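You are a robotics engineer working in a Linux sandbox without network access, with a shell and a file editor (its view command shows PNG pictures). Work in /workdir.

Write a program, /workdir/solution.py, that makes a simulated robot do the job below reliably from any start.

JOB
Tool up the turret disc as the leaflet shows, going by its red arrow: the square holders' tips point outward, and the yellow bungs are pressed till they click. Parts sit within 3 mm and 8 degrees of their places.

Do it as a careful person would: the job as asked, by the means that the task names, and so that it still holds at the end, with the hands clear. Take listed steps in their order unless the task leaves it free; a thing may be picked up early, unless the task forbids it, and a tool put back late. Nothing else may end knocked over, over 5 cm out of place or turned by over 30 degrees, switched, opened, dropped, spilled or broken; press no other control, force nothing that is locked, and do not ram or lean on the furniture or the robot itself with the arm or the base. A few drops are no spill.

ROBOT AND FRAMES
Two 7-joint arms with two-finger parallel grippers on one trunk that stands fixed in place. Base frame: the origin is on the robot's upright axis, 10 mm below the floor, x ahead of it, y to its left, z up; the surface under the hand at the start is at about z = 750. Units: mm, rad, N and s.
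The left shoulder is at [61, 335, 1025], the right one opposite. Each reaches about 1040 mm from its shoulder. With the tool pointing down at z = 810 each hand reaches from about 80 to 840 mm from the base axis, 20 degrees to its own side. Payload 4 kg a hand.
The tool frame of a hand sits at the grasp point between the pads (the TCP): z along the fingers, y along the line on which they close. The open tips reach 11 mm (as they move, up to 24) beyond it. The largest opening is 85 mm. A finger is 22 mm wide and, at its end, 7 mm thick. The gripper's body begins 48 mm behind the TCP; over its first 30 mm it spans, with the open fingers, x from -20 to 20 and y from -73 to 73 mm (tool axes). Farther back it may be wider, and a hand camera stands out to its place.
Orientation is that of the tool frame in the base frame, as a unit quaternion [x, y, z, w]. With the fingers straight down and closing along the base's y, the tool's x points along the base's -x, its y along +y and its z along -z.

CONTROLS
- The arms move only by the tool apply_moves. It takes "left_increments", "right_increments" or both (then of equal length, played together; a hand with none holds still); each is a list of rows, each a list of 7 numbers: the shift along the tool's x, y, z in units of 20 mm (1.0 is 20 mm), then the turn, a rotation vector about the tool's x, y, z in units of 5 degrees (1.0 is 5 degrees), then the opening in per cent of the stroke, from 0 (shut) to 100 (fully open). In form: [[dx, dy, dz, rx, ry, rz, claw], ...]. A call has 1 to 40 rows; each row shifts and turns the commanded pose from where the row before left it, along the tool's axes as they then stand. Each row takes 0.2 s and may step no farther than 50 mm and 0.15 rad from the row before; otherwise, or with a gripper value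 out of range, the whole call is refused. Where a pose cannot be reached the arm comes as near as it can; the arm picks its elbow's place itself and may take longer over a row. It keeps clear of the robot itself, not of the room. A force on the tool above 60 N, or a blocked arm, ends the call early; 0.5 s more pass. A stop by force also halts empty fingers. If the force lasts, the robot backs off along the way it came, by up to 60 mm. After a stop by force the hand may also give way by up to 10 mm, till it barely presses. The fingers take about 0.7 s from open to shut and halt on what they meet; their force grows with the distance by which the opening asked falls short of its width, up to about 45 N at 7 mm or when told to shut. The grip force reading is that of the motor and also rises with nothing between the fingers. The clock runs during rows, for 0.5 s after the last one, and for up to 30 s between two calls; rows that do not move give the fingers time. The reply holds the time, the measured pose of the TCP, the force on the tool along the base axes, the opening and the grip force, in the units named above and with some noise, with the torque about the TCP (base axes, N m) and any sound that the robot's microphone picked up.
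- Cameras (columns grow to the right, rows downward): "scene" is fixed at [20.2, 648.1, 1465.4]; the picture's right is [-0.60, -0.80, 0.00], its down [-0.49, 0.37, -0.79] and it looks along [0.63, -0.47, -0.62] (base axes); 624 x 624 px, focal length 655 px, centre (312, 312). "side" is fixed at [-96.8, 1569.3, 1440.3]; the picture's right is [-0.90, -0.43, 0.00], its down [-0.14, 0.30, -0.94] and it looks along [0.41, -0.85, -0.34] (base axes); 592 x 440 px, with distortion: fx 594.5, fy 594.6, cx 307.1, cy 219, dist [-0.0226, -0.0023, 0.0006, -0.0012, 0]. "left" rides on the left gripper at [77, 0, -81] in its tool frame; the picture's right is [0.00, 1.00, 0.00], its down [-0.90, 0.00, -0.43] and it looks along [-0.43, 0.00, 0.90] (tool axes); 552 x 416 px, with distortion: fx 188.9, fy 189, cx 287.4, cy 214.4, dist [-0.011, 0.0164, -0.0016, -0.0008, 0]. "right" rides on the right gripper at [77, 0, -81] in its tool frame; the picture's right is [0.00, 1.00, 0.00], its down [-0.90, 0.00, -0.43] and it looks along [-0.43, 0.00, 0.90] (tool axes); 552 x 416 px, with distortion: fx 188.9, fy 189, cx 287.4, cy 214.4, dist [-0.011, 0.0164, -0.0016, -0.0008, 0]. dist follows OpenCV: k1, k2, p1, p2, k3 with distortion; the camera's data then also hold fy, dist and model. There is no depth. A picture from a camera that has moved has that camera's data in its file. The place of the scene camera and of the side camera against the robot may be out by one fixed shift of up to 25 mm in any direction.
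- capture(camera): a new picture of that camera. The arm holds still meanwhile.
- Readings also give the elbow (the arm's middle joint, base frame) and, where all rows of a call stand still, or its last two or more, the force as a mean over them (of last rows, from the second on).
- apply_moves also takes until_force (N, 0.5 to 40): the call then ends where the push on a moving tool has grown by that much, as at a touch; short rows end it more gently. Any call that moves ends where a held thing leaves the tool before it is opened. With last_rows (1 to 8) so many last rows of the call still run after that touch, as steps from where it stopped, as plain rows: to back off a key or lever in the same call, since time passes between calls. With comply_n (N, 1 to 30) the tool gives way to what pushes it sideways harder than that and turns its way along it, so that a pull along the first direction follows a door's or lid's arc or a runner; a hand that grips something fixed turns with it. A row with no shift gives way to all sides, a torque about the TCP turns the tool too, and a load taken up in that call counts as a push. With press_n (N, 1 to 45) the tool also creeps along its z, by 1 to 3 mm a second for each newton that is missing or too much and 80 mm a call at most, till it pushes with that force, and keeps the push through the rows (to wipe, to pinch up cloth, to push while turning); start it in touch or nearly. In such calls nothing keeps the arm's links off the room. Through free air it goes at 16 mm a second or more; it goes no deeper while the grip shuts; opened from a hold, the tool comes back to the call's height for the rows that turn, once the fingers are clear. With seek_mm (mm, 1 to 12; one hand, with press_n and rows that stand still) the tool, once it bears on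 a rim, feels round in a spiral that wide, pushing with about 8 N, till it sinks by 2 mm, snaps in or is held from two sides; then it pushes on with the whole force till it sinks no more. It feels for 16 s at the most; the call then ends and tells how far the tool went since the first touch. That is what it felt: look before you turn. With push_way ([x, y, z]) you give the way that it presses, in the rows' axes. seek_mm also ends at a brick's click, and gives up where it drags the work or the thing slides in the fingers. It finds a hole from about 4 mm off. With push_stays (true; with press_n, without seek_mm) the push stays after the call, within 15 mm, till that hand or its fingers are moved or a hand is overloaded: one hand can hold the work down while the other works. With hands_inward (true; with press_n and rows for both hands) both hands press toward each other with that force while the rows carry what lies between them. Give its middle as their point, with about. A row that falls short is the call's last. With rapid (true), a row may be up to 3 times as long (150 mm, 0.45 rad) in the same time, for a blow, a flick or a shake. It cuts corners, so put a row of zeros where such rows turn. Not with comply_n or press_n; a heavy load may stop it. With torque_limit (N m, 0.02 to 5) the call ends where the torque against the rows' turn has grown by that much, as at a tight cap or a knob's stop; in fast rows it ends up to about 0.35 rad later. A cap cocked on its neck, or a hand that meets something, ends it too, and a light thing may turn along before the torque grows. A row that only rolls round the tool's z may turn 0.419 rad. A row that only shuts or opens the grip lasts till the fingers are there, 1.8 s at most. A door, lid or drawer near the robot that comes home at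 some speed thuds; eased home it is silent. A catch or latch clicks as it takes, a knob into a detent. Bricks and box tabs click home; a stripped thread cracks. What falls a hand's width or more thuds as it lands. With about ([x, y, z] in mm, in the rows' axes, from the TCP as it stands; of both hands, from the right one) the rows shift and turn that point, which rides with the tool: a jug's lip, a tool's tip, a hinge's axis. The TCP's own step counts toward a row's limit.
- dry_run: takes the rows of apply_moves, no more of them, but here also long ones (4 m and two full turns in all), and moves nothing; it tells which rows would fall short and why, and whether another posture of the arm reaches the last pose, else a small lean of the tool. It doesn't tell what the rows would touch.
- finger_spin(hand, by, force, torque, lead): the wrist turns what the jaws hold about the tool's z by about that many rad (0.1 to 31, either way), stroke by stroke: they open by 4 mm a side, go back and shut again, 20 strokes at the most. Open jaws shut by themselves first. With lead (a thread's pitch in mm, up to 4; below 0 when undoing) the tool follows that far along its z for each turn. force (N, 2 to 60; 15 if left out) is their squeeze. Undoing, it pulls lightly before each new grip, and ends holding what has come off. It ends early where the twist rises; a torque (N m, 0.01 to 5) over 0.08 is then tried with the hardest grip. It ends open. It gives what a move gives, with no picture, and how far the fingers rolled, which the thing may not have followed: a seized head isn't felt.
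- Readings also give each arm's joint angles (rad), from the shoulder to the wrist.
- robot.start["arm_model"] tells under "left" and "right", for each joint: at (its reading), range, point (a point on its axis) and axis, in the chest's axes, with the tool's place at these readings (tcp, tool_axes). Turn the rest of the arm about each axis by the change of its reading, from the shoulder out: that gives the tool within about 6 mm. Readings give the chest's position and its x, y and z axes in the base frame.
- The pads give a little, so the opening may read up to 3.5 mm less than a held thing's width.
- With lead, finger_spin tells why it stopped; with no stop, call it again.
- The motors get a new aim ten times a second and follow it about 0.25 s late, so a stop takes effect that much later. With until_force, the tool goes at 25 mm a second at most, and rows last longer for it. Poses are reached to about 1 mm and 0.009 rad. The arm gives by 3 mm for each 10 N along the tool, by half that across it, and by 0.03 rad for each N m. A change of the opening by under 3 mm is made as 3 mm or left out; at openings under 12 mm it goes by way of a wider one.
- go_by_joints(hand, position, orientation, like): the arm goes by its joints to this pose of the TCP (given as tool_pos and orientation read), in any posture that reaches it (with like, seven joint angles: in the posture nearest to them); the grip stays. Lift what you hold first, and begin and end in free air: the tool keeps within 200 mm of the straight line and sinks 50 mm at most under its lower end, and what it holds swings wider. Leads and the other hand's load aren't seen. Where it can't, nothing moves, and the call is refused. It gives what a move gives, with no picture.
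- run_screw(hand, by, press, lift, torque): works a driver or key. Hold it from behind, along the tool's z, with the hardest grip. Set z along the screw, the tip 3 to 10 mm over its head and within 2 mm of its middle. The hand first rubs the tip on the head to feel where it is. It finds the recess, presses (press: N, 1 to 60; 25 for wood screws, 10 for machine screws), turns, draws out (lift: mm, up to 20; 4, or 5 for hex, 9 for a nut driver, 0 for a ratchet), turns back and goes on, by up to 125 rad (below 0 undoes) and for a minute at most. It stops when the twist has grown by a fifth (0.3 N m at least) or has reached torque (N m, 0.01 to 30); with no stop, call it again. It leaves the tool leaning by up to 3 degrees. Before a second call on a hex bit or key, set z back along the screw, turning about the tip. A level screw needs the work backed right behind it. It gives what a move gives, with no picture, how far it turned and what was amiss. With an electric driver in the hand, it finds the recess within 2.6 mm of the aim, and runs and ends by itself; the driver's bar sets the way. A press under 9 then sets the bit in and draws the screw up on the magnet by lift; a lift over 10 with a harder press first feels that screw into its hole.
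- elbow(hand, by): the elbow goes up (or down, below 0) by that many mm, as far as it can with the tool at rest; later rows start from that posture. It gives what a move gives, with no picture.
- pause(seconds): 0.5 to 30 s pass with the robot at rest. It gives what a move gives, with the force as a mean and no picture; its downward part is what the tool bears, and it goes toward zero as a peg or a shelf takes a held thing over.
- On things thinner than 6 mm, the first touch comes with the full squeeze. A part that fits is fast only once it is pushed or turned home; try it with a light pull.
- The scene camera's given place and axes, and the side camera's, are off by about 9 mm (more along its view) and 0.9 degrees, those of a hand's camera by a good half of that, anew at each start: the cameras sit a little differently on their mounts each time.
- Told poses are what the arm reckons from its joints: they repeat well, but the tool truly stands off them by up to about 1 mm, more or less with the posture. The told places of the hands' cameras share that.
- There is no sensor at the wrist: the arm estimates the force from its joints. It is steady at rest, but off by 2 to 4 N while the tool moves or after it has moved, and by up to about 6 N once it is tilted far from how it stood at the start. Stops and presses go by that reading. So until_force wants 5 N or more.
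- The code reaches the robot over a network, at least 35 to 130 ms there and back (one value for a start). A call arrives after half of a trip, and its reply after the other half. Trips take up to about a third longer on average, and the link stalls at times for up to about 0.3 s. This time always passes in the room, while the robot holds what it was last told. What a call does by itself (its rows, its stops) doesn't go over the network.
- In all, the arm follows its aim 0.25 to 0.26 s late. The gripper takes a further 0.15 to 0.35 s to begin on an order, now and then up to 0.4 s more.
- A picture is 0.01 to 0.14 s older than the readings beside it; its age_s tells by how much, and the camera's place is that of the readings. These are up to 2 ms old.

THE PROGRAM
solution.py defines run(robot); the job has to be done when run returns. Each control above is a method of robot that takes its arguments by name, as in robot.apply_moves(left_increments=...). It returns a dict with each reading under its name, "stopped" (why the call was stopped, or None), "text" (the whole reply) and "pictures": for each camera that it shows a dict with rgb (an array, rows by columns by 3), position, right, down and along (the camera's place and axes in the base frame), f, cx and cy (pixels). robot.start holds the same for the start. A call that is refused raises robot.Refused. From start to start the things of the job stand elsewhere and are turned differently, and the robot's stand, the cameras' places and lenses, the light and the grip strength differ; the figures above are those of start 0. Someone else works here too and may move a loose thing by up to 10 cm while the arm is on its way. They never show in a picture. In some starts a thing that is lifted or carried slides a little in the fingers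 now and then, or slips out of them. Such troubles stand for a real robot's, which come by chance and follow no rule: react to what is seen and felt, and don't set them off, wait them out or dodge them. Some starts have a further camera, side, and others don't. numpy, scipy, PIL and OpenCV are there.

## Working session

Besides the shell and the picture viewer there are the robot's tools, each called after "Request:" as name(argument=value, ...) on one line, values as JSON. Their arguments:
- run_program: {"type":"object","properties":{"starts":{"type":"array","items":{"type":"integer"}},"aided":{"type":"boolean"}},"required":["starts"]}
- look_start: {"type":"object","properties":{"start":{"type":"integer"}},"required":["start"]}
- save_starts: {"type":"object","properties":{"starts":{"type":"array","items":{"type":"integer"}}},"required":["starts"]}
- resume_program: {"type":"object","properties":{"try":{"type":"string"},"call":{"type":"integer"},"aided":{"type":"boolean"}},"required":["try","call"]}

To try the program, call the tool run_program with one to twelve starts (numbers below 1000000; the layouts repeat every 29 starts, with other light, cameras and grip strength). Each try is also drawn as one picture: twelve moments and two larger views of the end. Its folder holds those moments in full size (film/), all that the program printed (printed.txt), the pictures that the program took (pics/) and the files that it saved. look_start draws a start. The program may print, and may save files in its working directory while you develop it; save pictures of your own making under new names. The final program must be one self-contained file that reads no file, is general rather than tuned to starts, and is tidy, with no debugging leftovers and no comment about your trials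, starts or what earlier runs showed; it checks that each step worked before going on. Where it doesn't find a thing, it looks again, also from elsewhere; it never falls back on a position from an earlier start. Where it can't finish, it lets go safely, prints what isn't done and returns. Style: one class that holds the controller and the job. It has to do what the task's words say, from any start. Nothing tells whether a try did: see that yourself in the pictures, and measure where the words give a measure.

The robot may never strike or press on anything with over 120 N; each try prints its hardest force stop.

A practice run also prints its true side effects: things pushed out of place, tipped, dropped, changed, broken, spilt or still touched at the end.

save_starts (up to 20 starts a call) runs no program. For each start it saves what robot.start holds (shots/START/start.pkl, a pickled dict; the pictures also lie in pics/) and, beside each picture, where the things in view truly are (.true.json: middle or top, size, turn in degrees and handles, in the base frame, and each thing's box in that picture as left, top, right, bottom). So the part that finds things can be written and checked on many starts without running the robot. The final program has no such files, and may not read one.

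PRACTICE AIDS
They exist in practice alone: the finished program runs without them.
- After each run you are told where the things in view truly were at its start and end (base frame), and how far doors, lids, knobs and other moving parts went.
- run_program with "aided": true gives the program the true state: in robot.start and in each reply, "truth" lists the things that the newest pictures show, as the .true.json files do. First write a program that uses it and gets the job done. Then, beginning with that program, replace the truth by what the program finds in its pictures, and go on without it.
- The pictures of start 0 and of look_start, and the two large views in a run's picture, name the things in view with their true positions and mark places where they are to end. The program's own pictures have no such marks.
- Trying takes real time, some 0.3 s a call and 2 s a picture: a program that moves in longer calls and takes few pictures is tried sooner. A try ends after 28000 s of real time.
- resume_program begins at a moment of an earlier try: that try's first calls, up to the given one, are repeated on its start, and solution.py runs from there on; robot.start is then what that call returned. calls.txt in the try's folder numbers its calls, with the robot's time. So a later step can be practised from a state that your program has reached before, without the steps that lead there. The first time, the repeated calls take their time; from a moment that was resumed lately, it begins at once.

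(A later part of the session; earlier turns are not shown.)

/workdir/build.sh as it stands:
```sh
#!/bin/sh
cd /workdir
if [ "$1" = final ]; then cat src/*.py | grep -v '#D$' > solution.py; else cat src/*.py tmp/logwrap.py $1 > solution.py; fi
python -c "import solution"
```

```bash
cd /workdir && cat src/70_job.py src/90_run.py; cat tmp/inject.py; cat tmp/logwrap.py
```

```text
    # -------------------------------------------------------------- handling

    def sight(self, kind, place, view, others, free, ways=()):
        """Fits a thing near the given place in one view; also farther off, along these ways, if that fits better."""
        self.screen([view], others)
        fit = self.refine(kind, place, [view], np.array(free))
        if ways and fit.match < 0.55:
            place = self.climb(kind, place[None], [view], (3, 2, 2, 1.2, 1.2, 0.6), ways)[0]
            wide = self.refine(kind, place, [view], np.isin(range(6), ways) * np.repeat((3, 0.1), 3))
            if wide.match > fit.match and wide.score > fit.score + 0.12:
                self.say("!wide", kind=kind, old=fit.match, new=wide.match)  #D
                return wide
        return fit

    def rise(self, hand, by):
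        return self.slide(hand, raised(self.aim[hand], by), 10.0)

    def holding(self):
        """Whether the part is still between the fingers. If it has gone, it is given time to come to rest."""
        if self.held and (self.held.slipped or self.width(self.held.hand) < self.held.width - 5):
            self.say("!lost", kind=self.held.kind, width=self.width(self.held.hand), z=carry(self.tool(self.held.hand) @ self.held.pose, SHAPES[self.held.kind].corners)[:, 2].min() - self.bench)  #D
            self.note(self.robot.pause(seconds=4))
            if self.width(self.held.hand) > 3:
                self.set_aside()
            self.held, self.stale = None, True
        return self.held is not None

    def release(self):
        hand = self.held.hand
        self.drive(hand, [], grasps(self.held.kind).opening, rest=4)
        self.held = None
        self.rise(hand, 60)

    def pick(self, plan, misses):
        """Looks at the part from just above it, takes it and lifts it. Tells whether the hand has it."""
        hand, part, form = plan.hand, plan.part, SHAPES[plan.part.kind]
        opening, tool = grasps(part.kind).opening, plan.start @ plan.grasp
        gap = carry(part.pose, form.corners)[:, 2].max() + 20 - carry(tool, hand_skin(opening)[0])[:, 2].min()
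        self.map_heights()
        arrived = self.travel(hand, raised(tool, gap), opening)
        part.sure = False
        if not arrived:
            return False
        spins = not form.round or abs(part.pose[2, 2]) < 0.99
        error, least = (0.4, 0.3) if part.kind in TOOLS else (0.8, 0.45)
        fit = self.sight(part.kind, plan.start, self.look(hand), self.things(part),
                         [error, error, 0, 0, 0, 0.04 * error * spins], (0, 1, 5)[:2 + spins])
        self.say("sight", kind=part.kind, place=fit.pose, score=fit.score, match=fit.match, shift=(fit.pose - plan.start)[:2, 3], start=plan.start)  #D
        if fit.match < least * (1 - misses / 3):
            return False
        tool = fit.pose @ plan.grasp
        if self.slide(hand, tool, 5.0, until_force=12)["stopped"] and (self.tool(hand) - tool)[2, 3] > 3:
            self.say("!blocked", short=(self.tool(hand) - tool)[2, 3])  #D
            self.slide(hand, raised(tool, gap))
            return False
        self.drive(hand, [], 0, rest=4)
        miss = (inverse(self.tool(hand)) @ tool)[:3, 3] * (1, 0, 1)
        self.held = Record(kind=part.kind, hand=hand, pose=pose(miss) @ inverse(plan.grasp), width=plan.width,
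                           slipped=False)
        self.say("grip", width=self.width(hand), want=plan.width)  #D
        if not -3.5 < self.width(hand) - plan.width < 2.5:
            self.say("!width", width=self.width(hand), want=plan.width)  #D
            self.release()
            return False
        self.forget(part)
        self.map_heights()
        self.rise(hand, np.clip(self.shortfall(tool[None], opening)[0], 15, 45))
        return self.holding()

    def bring(self, plan, height):
        """Carries the part to this height over its goal. Returns a view from there, or None if it didn't get there."""
        arrived = self.travel(plan.hand, raised(plan.goal @ inverse(self.held.pose), height))
        if self.holding() and not arrived:
            self.set_aside()
        if not self.held:
            return None
        view = self.look(plan.hand)
        self.held.pose = inverse(view.tool) @ self.between_pads(view, plan)
        return view

    def between_pads(self, view, plan):
        """The pose of the held part: as it was taken, unless the view shows that it has slid down."""
        kind, place, play = self.held.kind, view.tool @ self.held.pose, np.array([1, 0, 1.5, 0, 0.015, 0])
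        axes = np.column_stack([np.cross(view.tool[:3, 1], place[:3, 2]), view.tool[:3, 1], place[:3, 2]])
        self.screen([view], self.things())
        fit = self.refine(kind, place, [view], play * (0.3 if plan.start[2, 2] > 0.99 else 0.7), axes)
        ups = np.unique(np.linspace(UP, place[:3, :3] @ plan.start[2, :3], 4).round(1), axis=0)
        slid = max((self.refine(kind, pose(-way * unit(up)) @ place, [view], play, axes)
                    for up in ups for way in range(3, 19, 3)), key=lambda fit: fit.match + 2 * fit.score)
        if slid.match > fit.match and slid.score > fit.score + 0.2:
            self.say("!slid", kind=kind, shift=((slid.pose - place)[:3, 3] @ axes)[::2])  #D
            fit = slid
        self.say("hold", kind=kind, old=self.held.pose, new=inverse(view.tool) @ fit.pose, score=fit.score, match=fit.match, shift=((fit.pose - place)[:3, 3] @ axes)[::2], turn=turn_of(fit.pose @ inverse(place)) @ axes[:, 1])  #D
        return fit.pose if fit.match > 0.3 else place

    def lower(self, goal):
        """Lowers the held part till it meets the bench, and lets go."""
        hand, tool = self.held.hand, goal @ inverse(self.held.pose)
        self.slide(hand, raised(tool, 20), 10.0)
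        self.slide(hand, raised(tool, -4), 2.0, until_force=6)
        self.say("down", off=(self.tool(hand) - tool)[:3, 3])  #D
        self.loose.append(Record(kind=self.held.kind, pose=goal, level=True, sure=False))
        self.release()

    def set_aside(self):
        """Puts down on a bare spot what the hand holds, as nearly at rest as the grip allows."""
        held = self.held
        part = Record(kind=held.kind, pose=self.tool(held.hand) @ held.pose)
        spots = pose(self.clearings(held.hand, part)[:, None], np.outer(circle(24), UP)).reshape(-1, 4, 4)
        lowest = carry(part.pose, SHAPES[held.kind].corners)[:, 2].min()
        goals = spots @ pose(-np.append(centre(part)[:2], lowest)) @ part.pose
        tools = goals @ inverse(held.pose)
        goal = goals[np.argmin(np.minimum(self.strain(held.hand, tools, 40), 9)
                               + self.crowding(raised(tools, 5), grasps(held.kind).opening, held.width))]
        self.say("!setaside", kind=held.kind)  #D
        self.travel(held.hand, raised(goal @ inverse(held.pose), 30))
        self.lower(goal)

    def press(self, hand, forces, **options):
        """Presses straight down with one force after the other till it clicks. Tells whether it did."""
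        way = (-self.tool(hand)[2, :3]).tolist()
        return any("snap" in self.drive(hand, [], rest=8, press_n=force, push_way=way, **options)["text"]
                   for force in forces)

    def insert(self, seat):
        """Lowers the held part into its seat, feeling for the hole if it meets the rim.

        Tells whether it is in the hole, and whether it was felt or heard to go home."""
        hand, kind = self.held.hand, self.held.kind
        tool, depth = seat @ inverse(self.held.pose), SEATS[kind][1] - SEATS[kind][2]
        forces = CLICK_FORCES if kind == "bung" else (18,)

        def short():
            return (self.tool(hand) - tool)[2, 3]

        def home(clicked):
            return clicked if kind == "bung" else short() < 2.5

        for spiral, height in ((4, 16), (7, 8), (11, 8)):
            self.slide(hand, raised(tool, depth + height), 10.0)
            if not self.holding():
                break
            clicked = "snap" in self.slide(hand, raised(tool, -5), 3.0, until_force=9)["text"]
            self.say("in", off=(self.tool(hand) - tool)[:3, 3], clicked=clicked)  #D
            if not self.holding():
                break
            if home(clicked) or (short() < depth - 1.5 or kind == "bung") and home(self.press(hand, forces[:1], comply_n=2)):
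                return True, True
            inside = short() < min(depth - 2, 12)
            if not inside:
                clicked = self.press(hand, (12,), seek_mm=spiral)
                inside = clicked or short() < depth - 3 or "sank" in self.state["text"]
                self.say("!seek", kind=kind, off=(self.tool(hand) - tool)[:3, 3], clicked=clicked, stop=str(self.state["stopped"])[28:45])  #D
            if inside and self.holding():
                return True, home(clicked) or home(self.press(hand, forces, comply_n=2))
        return False, False

    def seat_part(self, plan):
        """Takes the held part to its station, and checks that it sits there."""
        hand, kind, station = plan.hand, plan.part.kind, plan.station
        taker, mouth, foot = SEATS[kind]
        view = self.bring(plan, mouth - foot + 36)
        if not view:
            return
        others = [thing for thing in self.things(self.seated.get((taker, station))) if thing.kind != "disc"]
        place = self.seat(taker, station)
        fit = self.sight(taker, place, view, [*others, Record(kind=kind, pose=view.tool @ self.held.pose)],
                         [0.5, 0.5, 0, 0, 0, 0])
        self.say("taker", kind=taker, place=fit.pose, score=fit.score, match=fit.match, shift=(fit.pose - place)[:2, 3])  #D
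        inside, home = self.insert(pose((fit.pose - place)[:3, 3] * ramp(fit.match, 0.3, 0.8)) @ plan.goal)
        if not self.holding():
            return
        if not inside:
            self.set_aside()
            self.stale = True
            return
        self.release()
        fit = self.sight(kind, plan.goal, self.look(hand), self.things(), [0.4, 0.4, 1, 0, 0, 0.1 * (kind in SQUARES)])
        self.say("seated" if home else "!unsure", kind=kind, place=fit.pose, score=fit.score, match=fit.match, shift=(fit.pose - plan.goal)[:3, 3], home=home)  #D
        if home and fit.match > 0.2 and self.in_place(fit, station):
            self.count(kind, station)
        else:
            self.loose.append(Record(kind=kind, pose=fit.pose, level=True, sure=False))

    def press_home(self, part):
        """Presses on a bung's top with the shut fingers. Tells whether a click was heard."""
        spins, pitches = lattice(circle(12), np.linspace(-0.6, 0.6, 9)).T
        tools = (pose(carry(part.pose, SHAPES[part.kind].height * UP)[0]) @ facing(spins, pitches)
                 @ pose(np.outer(np.sign(pitches.round(2)), (-0.7 * PAD, 0, 0)) - tip_reach(0) * UP))
        hand = self.nearest_hand(centre(part))
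        self.map_heights(but=part)
        costs = self.strain(hand, tools, 30) + self.crowding(tools, 0, 0)
        self.map_heights()
        if np.isinf(costs.min()) or not self.travel(hand, raised(tools[costs.argmin()], 20), 0):
            return False
        clicked = "snap" in self.slide(hand, raised(tools[costs.argmin()], -12), 3.0, until_force=8)["text"]
        clicked = clicked or self.press(hand, CLICK_FORCES, comply_n=2)
        self.say("!top", kind=part.kind, off=(self.tool(hand) - tools[costs.argmin()])[:3, 3], clicked=clicked)  #D
        self.rise(hand, 60)
        return clicked

    def shove(self, part):
        """Pushes a part that can't be gripped toward the open. Tells whether there was a way to."""
        plan = self.plan_shove(part)
        self.say("!shove", kind=part.kind, cost=plan and plan.cost, length=plan and plan.length, plan=plan, part=part)  #D
        if not plan:
            return False
        above = raised(plan.tool, np.clip(self.shortfall(plan.tool[None], 0)[0], 20, 50))
        if self.travel(plan.hand, above, 0) and not self.slide(plan.hand, plan.tool, 5.0, until_force=10)["stopped"]:
            self.slide(plan.hand, pose((plan.length + 8) * plan.way) @ plan.tool, 3.0, until_force=10)
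            part.pose = pose((self.tool(plan.hand) - plan.tool)[:3, 3] * (0.8, 0.8, 0)) @ part.pose
            self.slide(plan.hand, pose(-5 * plan.way) @ self.aim[plan.hand], 3.0)
        self.rise(plan.hand, 40)
        part.sure = False
        return True

    # -------------------------------------------------------------- the job

    def count(self, kind, station):
        self.seated[kind, station] = Record(kind=kind, pose=self.seat(kind, station), level=True, sure=True)

    def in_place(self, part, station, aside=2.5, proud=2.0, turn=0.09):
        miss = inverse(self.seat(part.kind, station)) @ part.pose
        return (np.linalg.norm(miss[:2, 3]) < aside and abs(miss[2, 3]) < proud and miss[2, 2] > np.cos(turn)
                and (SHAPES[part.kind].round or miss[0, 0] > np.cos(turn)))

    def settle(self, part, station):
        """Whether a part that already stands in its hole is home there. A bung is pressed once more for that."""
        if part.kind == "bung" and self.in_place(part, station, 5, 9, 0.35):
            part.sure = self.press_home(part) or self.in_place(part, station)
            return part.sure
        return self.in_place(part, station)

    def sure_parts(self, kind):
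        """The loose parts of this kind whose poses are certain, after as much looking as that takes."""
        for pitch in (0.0, 0.5, -0.5, None):
            for part in [] if self.stale else [*self.loose, *self.doubts]:
                if not part.sure and part.kind in self.missing():
                    self.inspect(part)
            if pitch is None or not (self.stale or kind in self.missing()):
                return [part for part in self.loose if part.kind == kind and part.sure]
            self.survey(pitch)

    def grip_cost(self, part):
        self.map_heights(but=part)
        plans = [self.plan(hand, part, self.alike(part.kind, part.pose)) for hand in self.hands]
        return min((plan.cost for plan in plans if plan), default=np.inf)

    def neighbours(self, part, place, within):
        return [other for other in self.loose if other.sure and other is not part and distance(other.pose, place) < within]

    def walled_in(self, plan):
        """The plan that moves aside a part which would be hard to grip after the given plan, or None."""
        for part in self.neighbours(plan.part, plan.goal, 140 if plan.station else 0):
            self.count(plan.part.kind, plan.station)
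            later = self.grip_cost(part)
            del self.seated[plan.part.kind, plan.station]
            if later > 3.5 and later > self.grip_cost(part) + 1.5:
                self.say("!aside", kind=part.kind, later=later)  #D
                return self.next_move(part, None)
        return None

    def make_room(self, part):
        """The plan that moves aside a neighbour which keeps the fingers from a part, or None."""
        for other in self.neighbours(part, part.pose, 110):
            self.forget(other)
            helps = np.isfinite(self.grip_cost(part))
            self.loose.append(other)
            if helps and other.kind not in TOOLS and (plan := self.next_move(other, None)):
                return plan
        return None

    def on_disc(self, part):
        points = carry(inverse(self.disc) @ part.pose, SHAPES[part.kind].corners)
        return np.any((np.linalg.norm(points[:, :2], axis=1) < DISC_RADIUS) & (points[:, 2] > -1))

    def do_step(self, kind, station):
        """Gets a part of this kind into its station, in as many moves as that takes."""
        misses = 0
        for _ in range(16):
            parts = self.sure_parts(kind)
            parts = [part for part in parts if self.on_disc(part)][:1] or parts
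            if not parts:
                return
            if self.settle(parts[0], station):
                self.forget(parts[0])
                self.count(kind, station)
                return
            moves = [self.next_move(part, station) for part in parts]
            plan = min(filter(None, moves), key=lambda plan: plan.cost, default=None) or self.make_room(parts[0])
            if not plan or misses == 3:
                misses = 0
                if self.shove(plan.part if plan else parts[0]):
                    continue
            if not plan:
                self.say("!noplan", kind=kind, parts=len(moves))  #D
                return
            plan = self.walled_in(plan) or plan
            self.say("plan", kind=plan.part.kind, station=plan.station, hand=plan.hand, cost=plan.cost, tilts=np.degrees(np.arccos([plan.start[2, 2].clip(-1, 1), plan.goal[2, 2].clip(-1, 1), -(plan.start @ plan.grasp)[2, 2].clip(-1, 1), -(plan.goal @ plan.grasp)[2, 2].clip(-1, 1)])), plan=plan)  #D
            misses = 0 if self.pick(plan, misses) else misses + 1
            if self.held and plan.station:
                self.seat_part(plan)
            elif self.held and self.bring(plan, 30):
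                self.lower(plan.goal)
            self.map_heights()
            if (kind, station) in self.seated:
                return

    def check_tips(self):
        """Sets a square holder again if the later work has turned its tip aside."""
        for (kind, station), part in list(self.seated.items()):
            if kind in SQUARES:
                views = self.look_closely(part)
                self.screen(views, self.things(part))
                turns = part.pose @ pose(turn=np.outer(circle(72), UP))
                fit = self.refine(kind, turns[self.rate(kind, turns, views)[0].argmax()], views,
                                  np.array([0.5, 0.5, 0.5, 0, 0, 0.1]))
                self.say("tips", kind=kind, score=fit.score, match=fit.match, turn=np.degrees(turn_of(inverse(part.pose) @ fit.pose)))  #D
                if not self.in_place(fit, station):
                    del self.seated[kind, station]
                    self.loose.append(Record(kind=kind, pose=fit.pose, level=True, sure=False))
                    self.do_step(kind, station)

    def work(self):
        try:
            for hand in HANDS:
                self.tidy_arm(hand)
            self.get_bearings()
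            for kind, station in STEPS:
                if SEATS[kind][0] == "station" or (SEATS[kind][0], station) in self.seated:
                    self.do_step(kind, station)
            self.check_tips()
        except (RuntimeError, self.robot.Refused) as trouble:
            print("Stopped:", trouble)
            self.aim = {hand: self.tool(hand) for hand in HANDS}
            if self.held:
                self.set_aside()
        for hand in HANDS:
            self.park(hand)
        for kind, station in STEPS:
            if (kind, station) not in self.seated:
                print(f"Not done: the {kind} of station {station} is not in place.")
        self.say("!end")  #D


def run(robot):
    robot = Logged(robot)  #D
    try:  #D
        TurretJob(robot).work()  #D
    finally:  #D
        robot.save()  #D
    return  #D
    TurretJob(robot).work()


_drive, _bring = TurretJob.drive, TurretJob.bring


def _bring2(self, plan, height):
    if not hasattr(self, "rng"):
        self.rng = np.random.default_rng(int(abs(self.disc[0, 3]) * 1000) % 100000)
    self.inject = self.rng.random() < (0.5 if plan.part.kind in TOOLS else 0.25)
    return _bring(self, plan, height)


def _drive2(self, hand, tools, opening=None, rest=2, **options):
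    if getattr(self, "inject", False) and self.held and hand != self.parked and len(tools) > 2:
        self.inject = False
        k = min(int(self.rng.integers(1, len(tools) + 2)), len(tools))
        _drive(self, hand, tools[:k], rest=0)
        if self.width(hand) > 5:
            _drive(self, hand, tools[k:k + 3], self.width(hand) + 8, rest=2)
            _drive(self, hand, [], grasps(self.held.kind).opening, rest=3)
            self.rise(hand, 80)
            reply = _drive(self, hand, [], 0, rest=5)
            self.say("inject")
        return dict(self.state, text="left the tool")
    return _drive(self, hand, tools, opening, rest, **options)


TurretJob.drive, TurretJob.bring = _drive2, _bring2


class Logged:
    def __init__(self, robot):
        self.inner, self.Refused, self.start, self.log = robot, robot.Refused, robot.start, []
        self.log.append(("start", {}, self.pack(robot.start)))
    def pack(self, reply):
        out = dict(reply)
        out["pictures"] = {c: {k: v for k, v in p.items() if k != "rgb"} for c, p in reply.get("pictures", {}).items()}
        return out
    def __getattr__(self, name):
        def call(**kw):
            try:
                reply = getattr(self.inner, name)(**kw)
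            except self.Refused as e:
                self.log.append((name, kw, ("refused", str(e)))); raise
            self.log.append((name, kw, self.pack(reply)))
            return reply
        return call
    def save(self):
        import pickle
        pickle.dump(self.log, open("log.pkl", "wb"))


def _say(self, tag, **kw):
    import copy, time
    log = getattr(self.robot, "log", None)
    def short(v):
        if isinstance(v, (float, np.floating)): return "%.2f" % v if abs(v) > 0.1 else "%.3f" % v
        if isinstance(v, np.ndarray): return " ".join("%.1f" % x for x in v) if v.ndim == 1 and len(v) < 8 else None
        if isinstance(v, list): return str(len(v))
        if isinstance(v, Record): return None
        return str(v).replace("\n", " | ")
    line = "%s t=%.0f c%d " % (tag, self.state["t"], sum(e[0] != "say" for e in log or [0][:0]) - 1) + " ".join("%s=%s" % (k, short(v)) for k, v in kw.items() if short(v) is not None)
    if log is None:
        print(line); return
    log.append(("say", tag, copy.deepcopy(dict(kw, line=line, world={k: getattr(self, k) for k in ("arm", "mount", "disc", "hands", "seated", "fixed", "loose", "doubts", "stale", "held", "parked", "aim", "opening", "green")}, grid=(self.chart, self.top, self.bare) if tag == "survey" else None))))
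    with open("notes.txt", "a") as f: f.write(line + "\n")
    if tag[0] == "!": print(line[:150])


TurretJob.say = _say
```

```bash
cd /workdir && cat tmp/dev.py tmp/k1.py tmp/t1.py tmp/t2.py tmp/p2.py tmp/p1.py; python tmp/k1.py '021_*'
```

```text
import glob,sys,pickle,types,numpy as np,cv2,time,re,os,json,copy,importlib.util
sys.path.insert(0,'/workdir/tmp')
from mont import mont
np.set_printoptions(precision=2,suppress=True,linewidth=180)
def load():
    src=''.join(open(f).read() for f in sorted(glob.glob('/workdir/src/*.py')))+open('/workdir/tmp/logwrap.py').read()
    p='/tmp/built%d.py'%os.getpid(); open(p,'w').write(src)
    spec=importlib.util.spec_from_file_location('built',p); m=importlib.util.module_from_spec(spec); spec.loader.exec_module(m); return m
M=load(); R=M.Record
NAMES={'roughing holder':'red holder','finishing holder':'blue holder','round holder':'round holder','reducing sleeve':'sleeve','coated drill':'drill','countersink':'countersink','reamer':'reamer','station bung':'bung','drill block':'drill block','short nylon block':'short block','long nylon block':'long block','turret leaflet':'leaflet'}
def rgb(f): return cv2.imread(f)[...,::-1]
class Run:
    def __init__(s,name):
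        s.d=glob.glob('/workdir/runs/'+name)[0] if not name.startswith('/') else name; s.name=os.path.basename(s.d)
        s.L=pickle.load(open(s.d+'/log.pkl','rb'))
        files=sorted(glob.glob(s.d+'/pics/*.png'),key=lambda f:int(os.path.basename(f).split('_')[0]))
        s.caps=[i for i,e in enumerate(s.L) if e[0]=='capture']
        files=files[len(files)-len(s.caps):]
        s.file=dict(zip(s.caps,files))
    def says(s,*tags): return [(i,e[2]) for i,e in enumerate(s.L) if e[0]=='say' and (not tags or e[1] in tags)]
    def state(s,i):
        st={}
        for e in s.L[:i+1]:
            if e[0] not in('say','capture') and isinstance(e[2],dict): st.update(e[2])
        return st
    def job(s,i):
        """the job as it stood at say-entry i"""
        job=M.TurretJob(types.SimpleNamespace(start=s.L[0][2],Refused=ValueError))
        job.state.update(s.state(i))
        for j,kw in s.says():
            if j<=i and kw['grid'] is not None:
                job.chart,job.top,job.bare=kw['grid']
        if job.chart is not None: job.grid=M.carry(job.chart,M.CELL*M.lattice(*map(range,job.top.shape),[0])).reshape(*job.top.shape,3)
        vars(job).update(copy.deepcopy(s.L[i][2]['world']))
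        if hasattr(job,'discs'): job.hands=list(job.discs)
        for a in job.arm.values(): a.anchor=getattr(a,'anchor',np.eye(4))
        for t in job.fixed+list(job.seated.values()): t.sure=True
        for t in job.loose+job.doubts: t.level=getattr(t,'level',True)
        return job
    def views(s,job,i,n=1):
        """the last n views before entry i"""
        out=[]; keep=job.state
        for c in [c for c in s.caps if c<i][-n:]:
            cam=s.L[c][1]['camera']; p=dict(s.L[c][2]['pictures'][cam]); p['rgb']=rgb(s.file[c])
            job.state=s.state(c); job.note({}); v=job.view_of(cam,p); v.file=s.file[c]; v.entry=c; v.truth=s.L[c][2].get('truth'); out.append(v)
        job.state=keep; job.note({})
        return out
def truths(tr,kind=None):
    if isinstance(tr,dict): tr=tr.get('things',[t for v in tr.values() for t in (v['things'] if isinstance(v,dict) else v)])
    return [t for t in tr or [] if kind is None or NAMES.get(t['name'])==kind]
def middle(kind,P):
    c=M.SHAPES[kind].corners; m=(c.min(0)+c.max(0))/2
    if kind in M.SQUARES: m=np.array([11.5,0,29])
    return M.carry(P,m[None])[0]
def error(tr,kind,P):
    e=[(middle(kind,P)-np.array(t['centre']),t) for t in truths(tr,kind)]
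    return min(e,key=lambda x:np.linalg.norm(x[0])) if e else (np.full(3,np.nan),{})
def draw(job,v,items,scale=1,centre=None,r=60,colour=(255,0,255),gamma=1,label=None):
    im=np.uint8(255*(v.rgb[...,::-1]/255)**gamma); o=np.zeros(2)
    if centre is not None:
        c=job.project(v,np.array(centre)).round().astype(int); o=c-r
        im=cv2.warpAffine(im,np.float32([[1,0,-o[0]],[0,1,-o[1]]]),(2*r,2*r))
    im=cv2.resize(im,None,fx=scale,fy=scale,interpolation=cv2.INTER_CUBIC)
    for k,P in items:
        e=M.outline(M.SHAPES[k],M.carry(M.inverse(P),v.eye[None,:3,3])[0])
        for p in (job.project(v,M.carry(P,e.points))-o+0.5)*scale-0.5:
            if np.abs(p).max()<5000: cv2.circle(im,(int(round(p[0])),int(round(p[1]))),1 if scale>1.5 else 0,colour,-1)
    if label: cv2.putText(im,label,(3,12),0,0.42,(255,255,255),1)
    return im
from dev import *
# drops: height, place and travel
for name in sys.argv[1:]:
  for d in sorted(glob.glob('/workdir/runs/'+name)):
    r=Run(d)
    for i,kw in r.says('!lost'):
        job=r.job(i); h=M.HANDS[job.parked=='left']; p=job.tool(h)[:3,3]; k=kw['kind']
        nx=[(j,s) for j,s in r.says('survey') if j>i]
        if not nx: continue
        tr=[t for c in [c for c in r.caps if i<c<nx[0][0]] for t in truths(r.L[c][2].get('truth'),k)]
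        tr=[t for t in tr if all(np.linalg.norm(middle(k,x.pose)-t['centre'])>6 for x in job.things() if x.kind==k)]
        inj=any(j>i-3 and j<i for j,_ in r.says('inject'))
        loc=M.carry(M.inverse(job.disc),p[None])[0]
        e=M.carry(M.inverse(job.disc),np.array([tr[0]['centre']]))[0] if tr else np.full(3,np.nan)
        print('%s %-6s %s z=%3.0f r=%3.0f -> %4.0f'%(r.name[9:],k[:6],'i' if inj else 'N',kw['z']-80*inj,np.linalg.norm(loc[:2]),np.linalg.norm((e-loc)[:2])),e.round(),tr[0].get('tilt') if tr else '')
from dev import *
r=Run(sys.argv[1]); seen={}; last=''
for i,e in enumerate(r.L):
    if e[0]=='say': last=e[2]['line'][:60]
    elif isinstance(e[2],dict):
        for t in truths(e[2].get('truth'),sys.argv[2]):
            c=np.array(t['centre']); key=next((k for k in seen if np.abs(c-k[:3]).max()<3 and abs(k[3]-t.get('tilt',0))<4),None)
            if key is None: key=(*c,t.get('tilt',0)); seen[key]=[last,last,t['yaw']]
            seen[key][1]=last
for k,v in seen.items(): print(np.array(k),v[2],v[0],' ... ',v[1][:30])
from dev import *
r=Run(sys.argv[1]); n=-1; a,b=int(sys.argv[3]),int(sys.argv[4])
for i,e in enumerate(r.L):
    if e[0]=='say':
        if a<=n<=b: print('   ',e[2]['line'][:110])
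        continue
    n+=1
    if a<=n<=b and isinstance(e[2],dict):
        h='left' if 'left' in str(e[1])[:30] else 'right'; s=e[2]
        if h+'_tool_pos' not in s: continue
        ts=sorted(truths(s.get('truth'),sys.argv[2]),key=lambda t:np.linalg.norm(np.array(t['centre'])-s[h+'_tool_pos']))
        print(n,e[0][:5],'%.1f'%s['t'],np.array(s[h+'_tool_pos']).round(),s[h+'_gripper_width'],np.array(s[h+'_ft_force']).round(),[(t['centre'],t.get('tilt')) for t in ts[:1]],s.get('heard') or '',str(s['stopped'] or '')[25:60])
from p1 import *
def show(job,p,s,label):
    im=top(job,p,label=label)
    if s:
        c=M.centre(p); f=lambda q:(int(170-(q[1]-c[1])),int(170-(q[0]-c[0])))
        cv2.arrowedLine(im,f(M.carry(s.tool,M.tip_reach(0)*M.UP)[0]),f(M.carry(s.tool,M.tip_reach(0)*M.UP)[0]+(s.length+8)*s.way),(255,255,255),1)
        for q in M.carry(s.tool,M.hand_skin(0,0)[0][M.hand_skin(0,0)[0][:,2]>-30]): cv2.circle(im,f(q),0,(0,255,255))
    return im
if __name__=='__main__':
  ims=[]
  for d in sorted(glob.glob('/workdir/runs/'+sys.argv[1])):
    r=Run(d)
    for i,kw in r.says('!noplan'):
        job=r.job(i)
        for p in job.loose:
            if p.kind==kw['kind']:
                t=time.time(); m=job.next_move(p,7); t1=time.time(); s=job.plan_shove(p)
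                print(r.name,p.kind,m and (m.cost,m.station),s and (s.cost,s.length,s.hand),'%.1f %.1f'%(t1-t,time.time()-t1))
                ims.append(show(job,p,s,r.name))
  mont(ims,'/workdir/tmp/a.png',4,1)
from dev import *
# top view of the relief round a part at a say entry
def top(job,part,r=170,label=''):
    job.map_heights(); H=np.full((700,1200),job.bench,'f')
    pts=np.concatenate([M.carry(t.pose,M.SHAPES[t.kind].skin) for t in job.things()]); np.maximum.at(H,job.relief_cells(pts),pts[:,2])
    H=cv2.morphologyEx(H,cv2.MORPH_CLOSE,np.ones((3,3),np.uint8))
    im=cv2.applyColorMap(np.uint8(np.clip((H-job.bench)*2,0,255)),cv2.COLORMAP_VIRIDIS)
    im[job.relief_cells(M.carry(part.pose,M.SHAPES[part.kind].skin))]=(0,0,255)
    x,y=job.relief_cells(M.centre(part)); im=cv2.warpAffine(im,np.float32([[1,0,r/2-y],[0,1,r/2-x]]),(r,r))[::-1,::-1]
    im=cv2.resize(im,None,fx=2,fy=2,interpolation=cv2.INTER_NEAREST); cv2.putText(im,label,(3,12),0,0.42,(255,255,255),1); return im
if __name__=='__main__':
    ims=[]
    for name in sys.argv[1:]:
      for d in sorted(glob.glob('/workdir/runs/'+name)):
        r=Run(d)
        for i,kw in r.says('!noplan'):
            job=r.job(i)
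            for p in job.loose:
                if p.kind==kw['kind']: ims.append(top(job,p,label=r.name+' '+p.kind)); print(r.name,p.kind,M.centre(p),p.pose[:3,2],job.bench,p.sure)
    mont(ims,'/workdir/tmp/a.png',4,1)
41 bung   i z= 48 r=211 ->  107 [105. 296. -53.] 117
41 red ho N z= 23 r=325 ->   18 [ 164. -263.  -37.] 0
41 reamer i z=131 r= 41 ->   36 [-52.  13.  30.] 73
41 reamer i z= 52 r=321 ->  388 [ 561.  415. -798.] 88
45 blue h i z= 92 r=112 ->   38 [  49. -140.  -48.] 90
45 blue h i z= 67 r=400 ->   45 [ 154. -325.   10.] 90
45 red ho i z= 30 r=512 ->   80 [  91. -434.  -48.] 90
45 red ho i z= 25 r=471 ->   51 [ 155. -498.  -48.] 90
45 red ho i z= 40 r=407 ->   39 [ 175. -327.  -48.] 90
49 sleeve i z=119 r=237 ->   44 [-102.  259.  -47.] 0
49 reamer i z= 61 r=233 ->   31 [ 14. 207. -57.] 88
49 reamer i z=163 r= 78 ->  115 [-102.  141.  -57.] 88
49 reamer i z= 19 r=251 ->  279 [ 158. -262. -797.] 88
53 bung   i z=100 r= 81 ->    2 [-58. -55.  13.] 1
53 bung   i z=103 r= 84 ->  310 [ 357. -146. -793.] 117
53 round  i z= 89 r=265 ->  113 [  43. -372.  -49.] 82
53 round  i z=102 r= 80 ->  199 [-92. 190. -48.] 90
53 sleeve i z= 89 r=300 ->   78 [ -2. 225. -49.] 180
53 sleeve i z=106 r=107 ->  217 [ 316.   28. -793.] 81
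54 bung   i z= 79 r=122 ->  130 [128. 217. -52.] 60
54 bung   i z=102 r= 80 ->    2 [ 56. -56.  12.] 1
54 bung   i z=102 r= 81 ->    2 [ 56. -56.  12.] 1
54 red ho i z= 80 r=128 ->    6 [  61. -119.  -37.] 0
54 drill  i z=142 r= 83 ->  103 [-33.  11.  14.] 90
54 drill  i z=140 r=  5 ->   73 [32. 64. 12.] 80
54 drill  i z=141 r= 75 ->   12 [56. 56. 54.] 0
56 bung   i z= 79 r=105 ->   30 [ 43. 125. -52.] 0
56 bung   i z= 98 r= 97 ->  313 [110. 395. -53.] 117
56 bung   i z=102 r= 74 ->   56 [  1. -40.  21.] 117
56 bung   i z= 46 r=232 ->  175 [ 24. 310. -53.] 117
56 red ho i z= 62 r=216 ->   52 [ 207. -152.  -48.] 90
56 sleeve i z= 87 r=125 ->  nan [nan nan nan] 
56 sleeve N z=105 r=135 ->   69 [202. -11. -49.] 180
56 sleeve N z= 31 r=194 ->   80 [109.  37. -53.] 81
56 drill  N z=116 r=105 ->   32 [ 36. 126. -16.] 0
56 drill  i z=141 r= 81 ->  162 [ 43. 218. -59.] 90
```

```bash
cd /workdir && cp -r src tmp/src_ctx5 && ./build.sh && grep -c inject solution.py
```

```text
0
```

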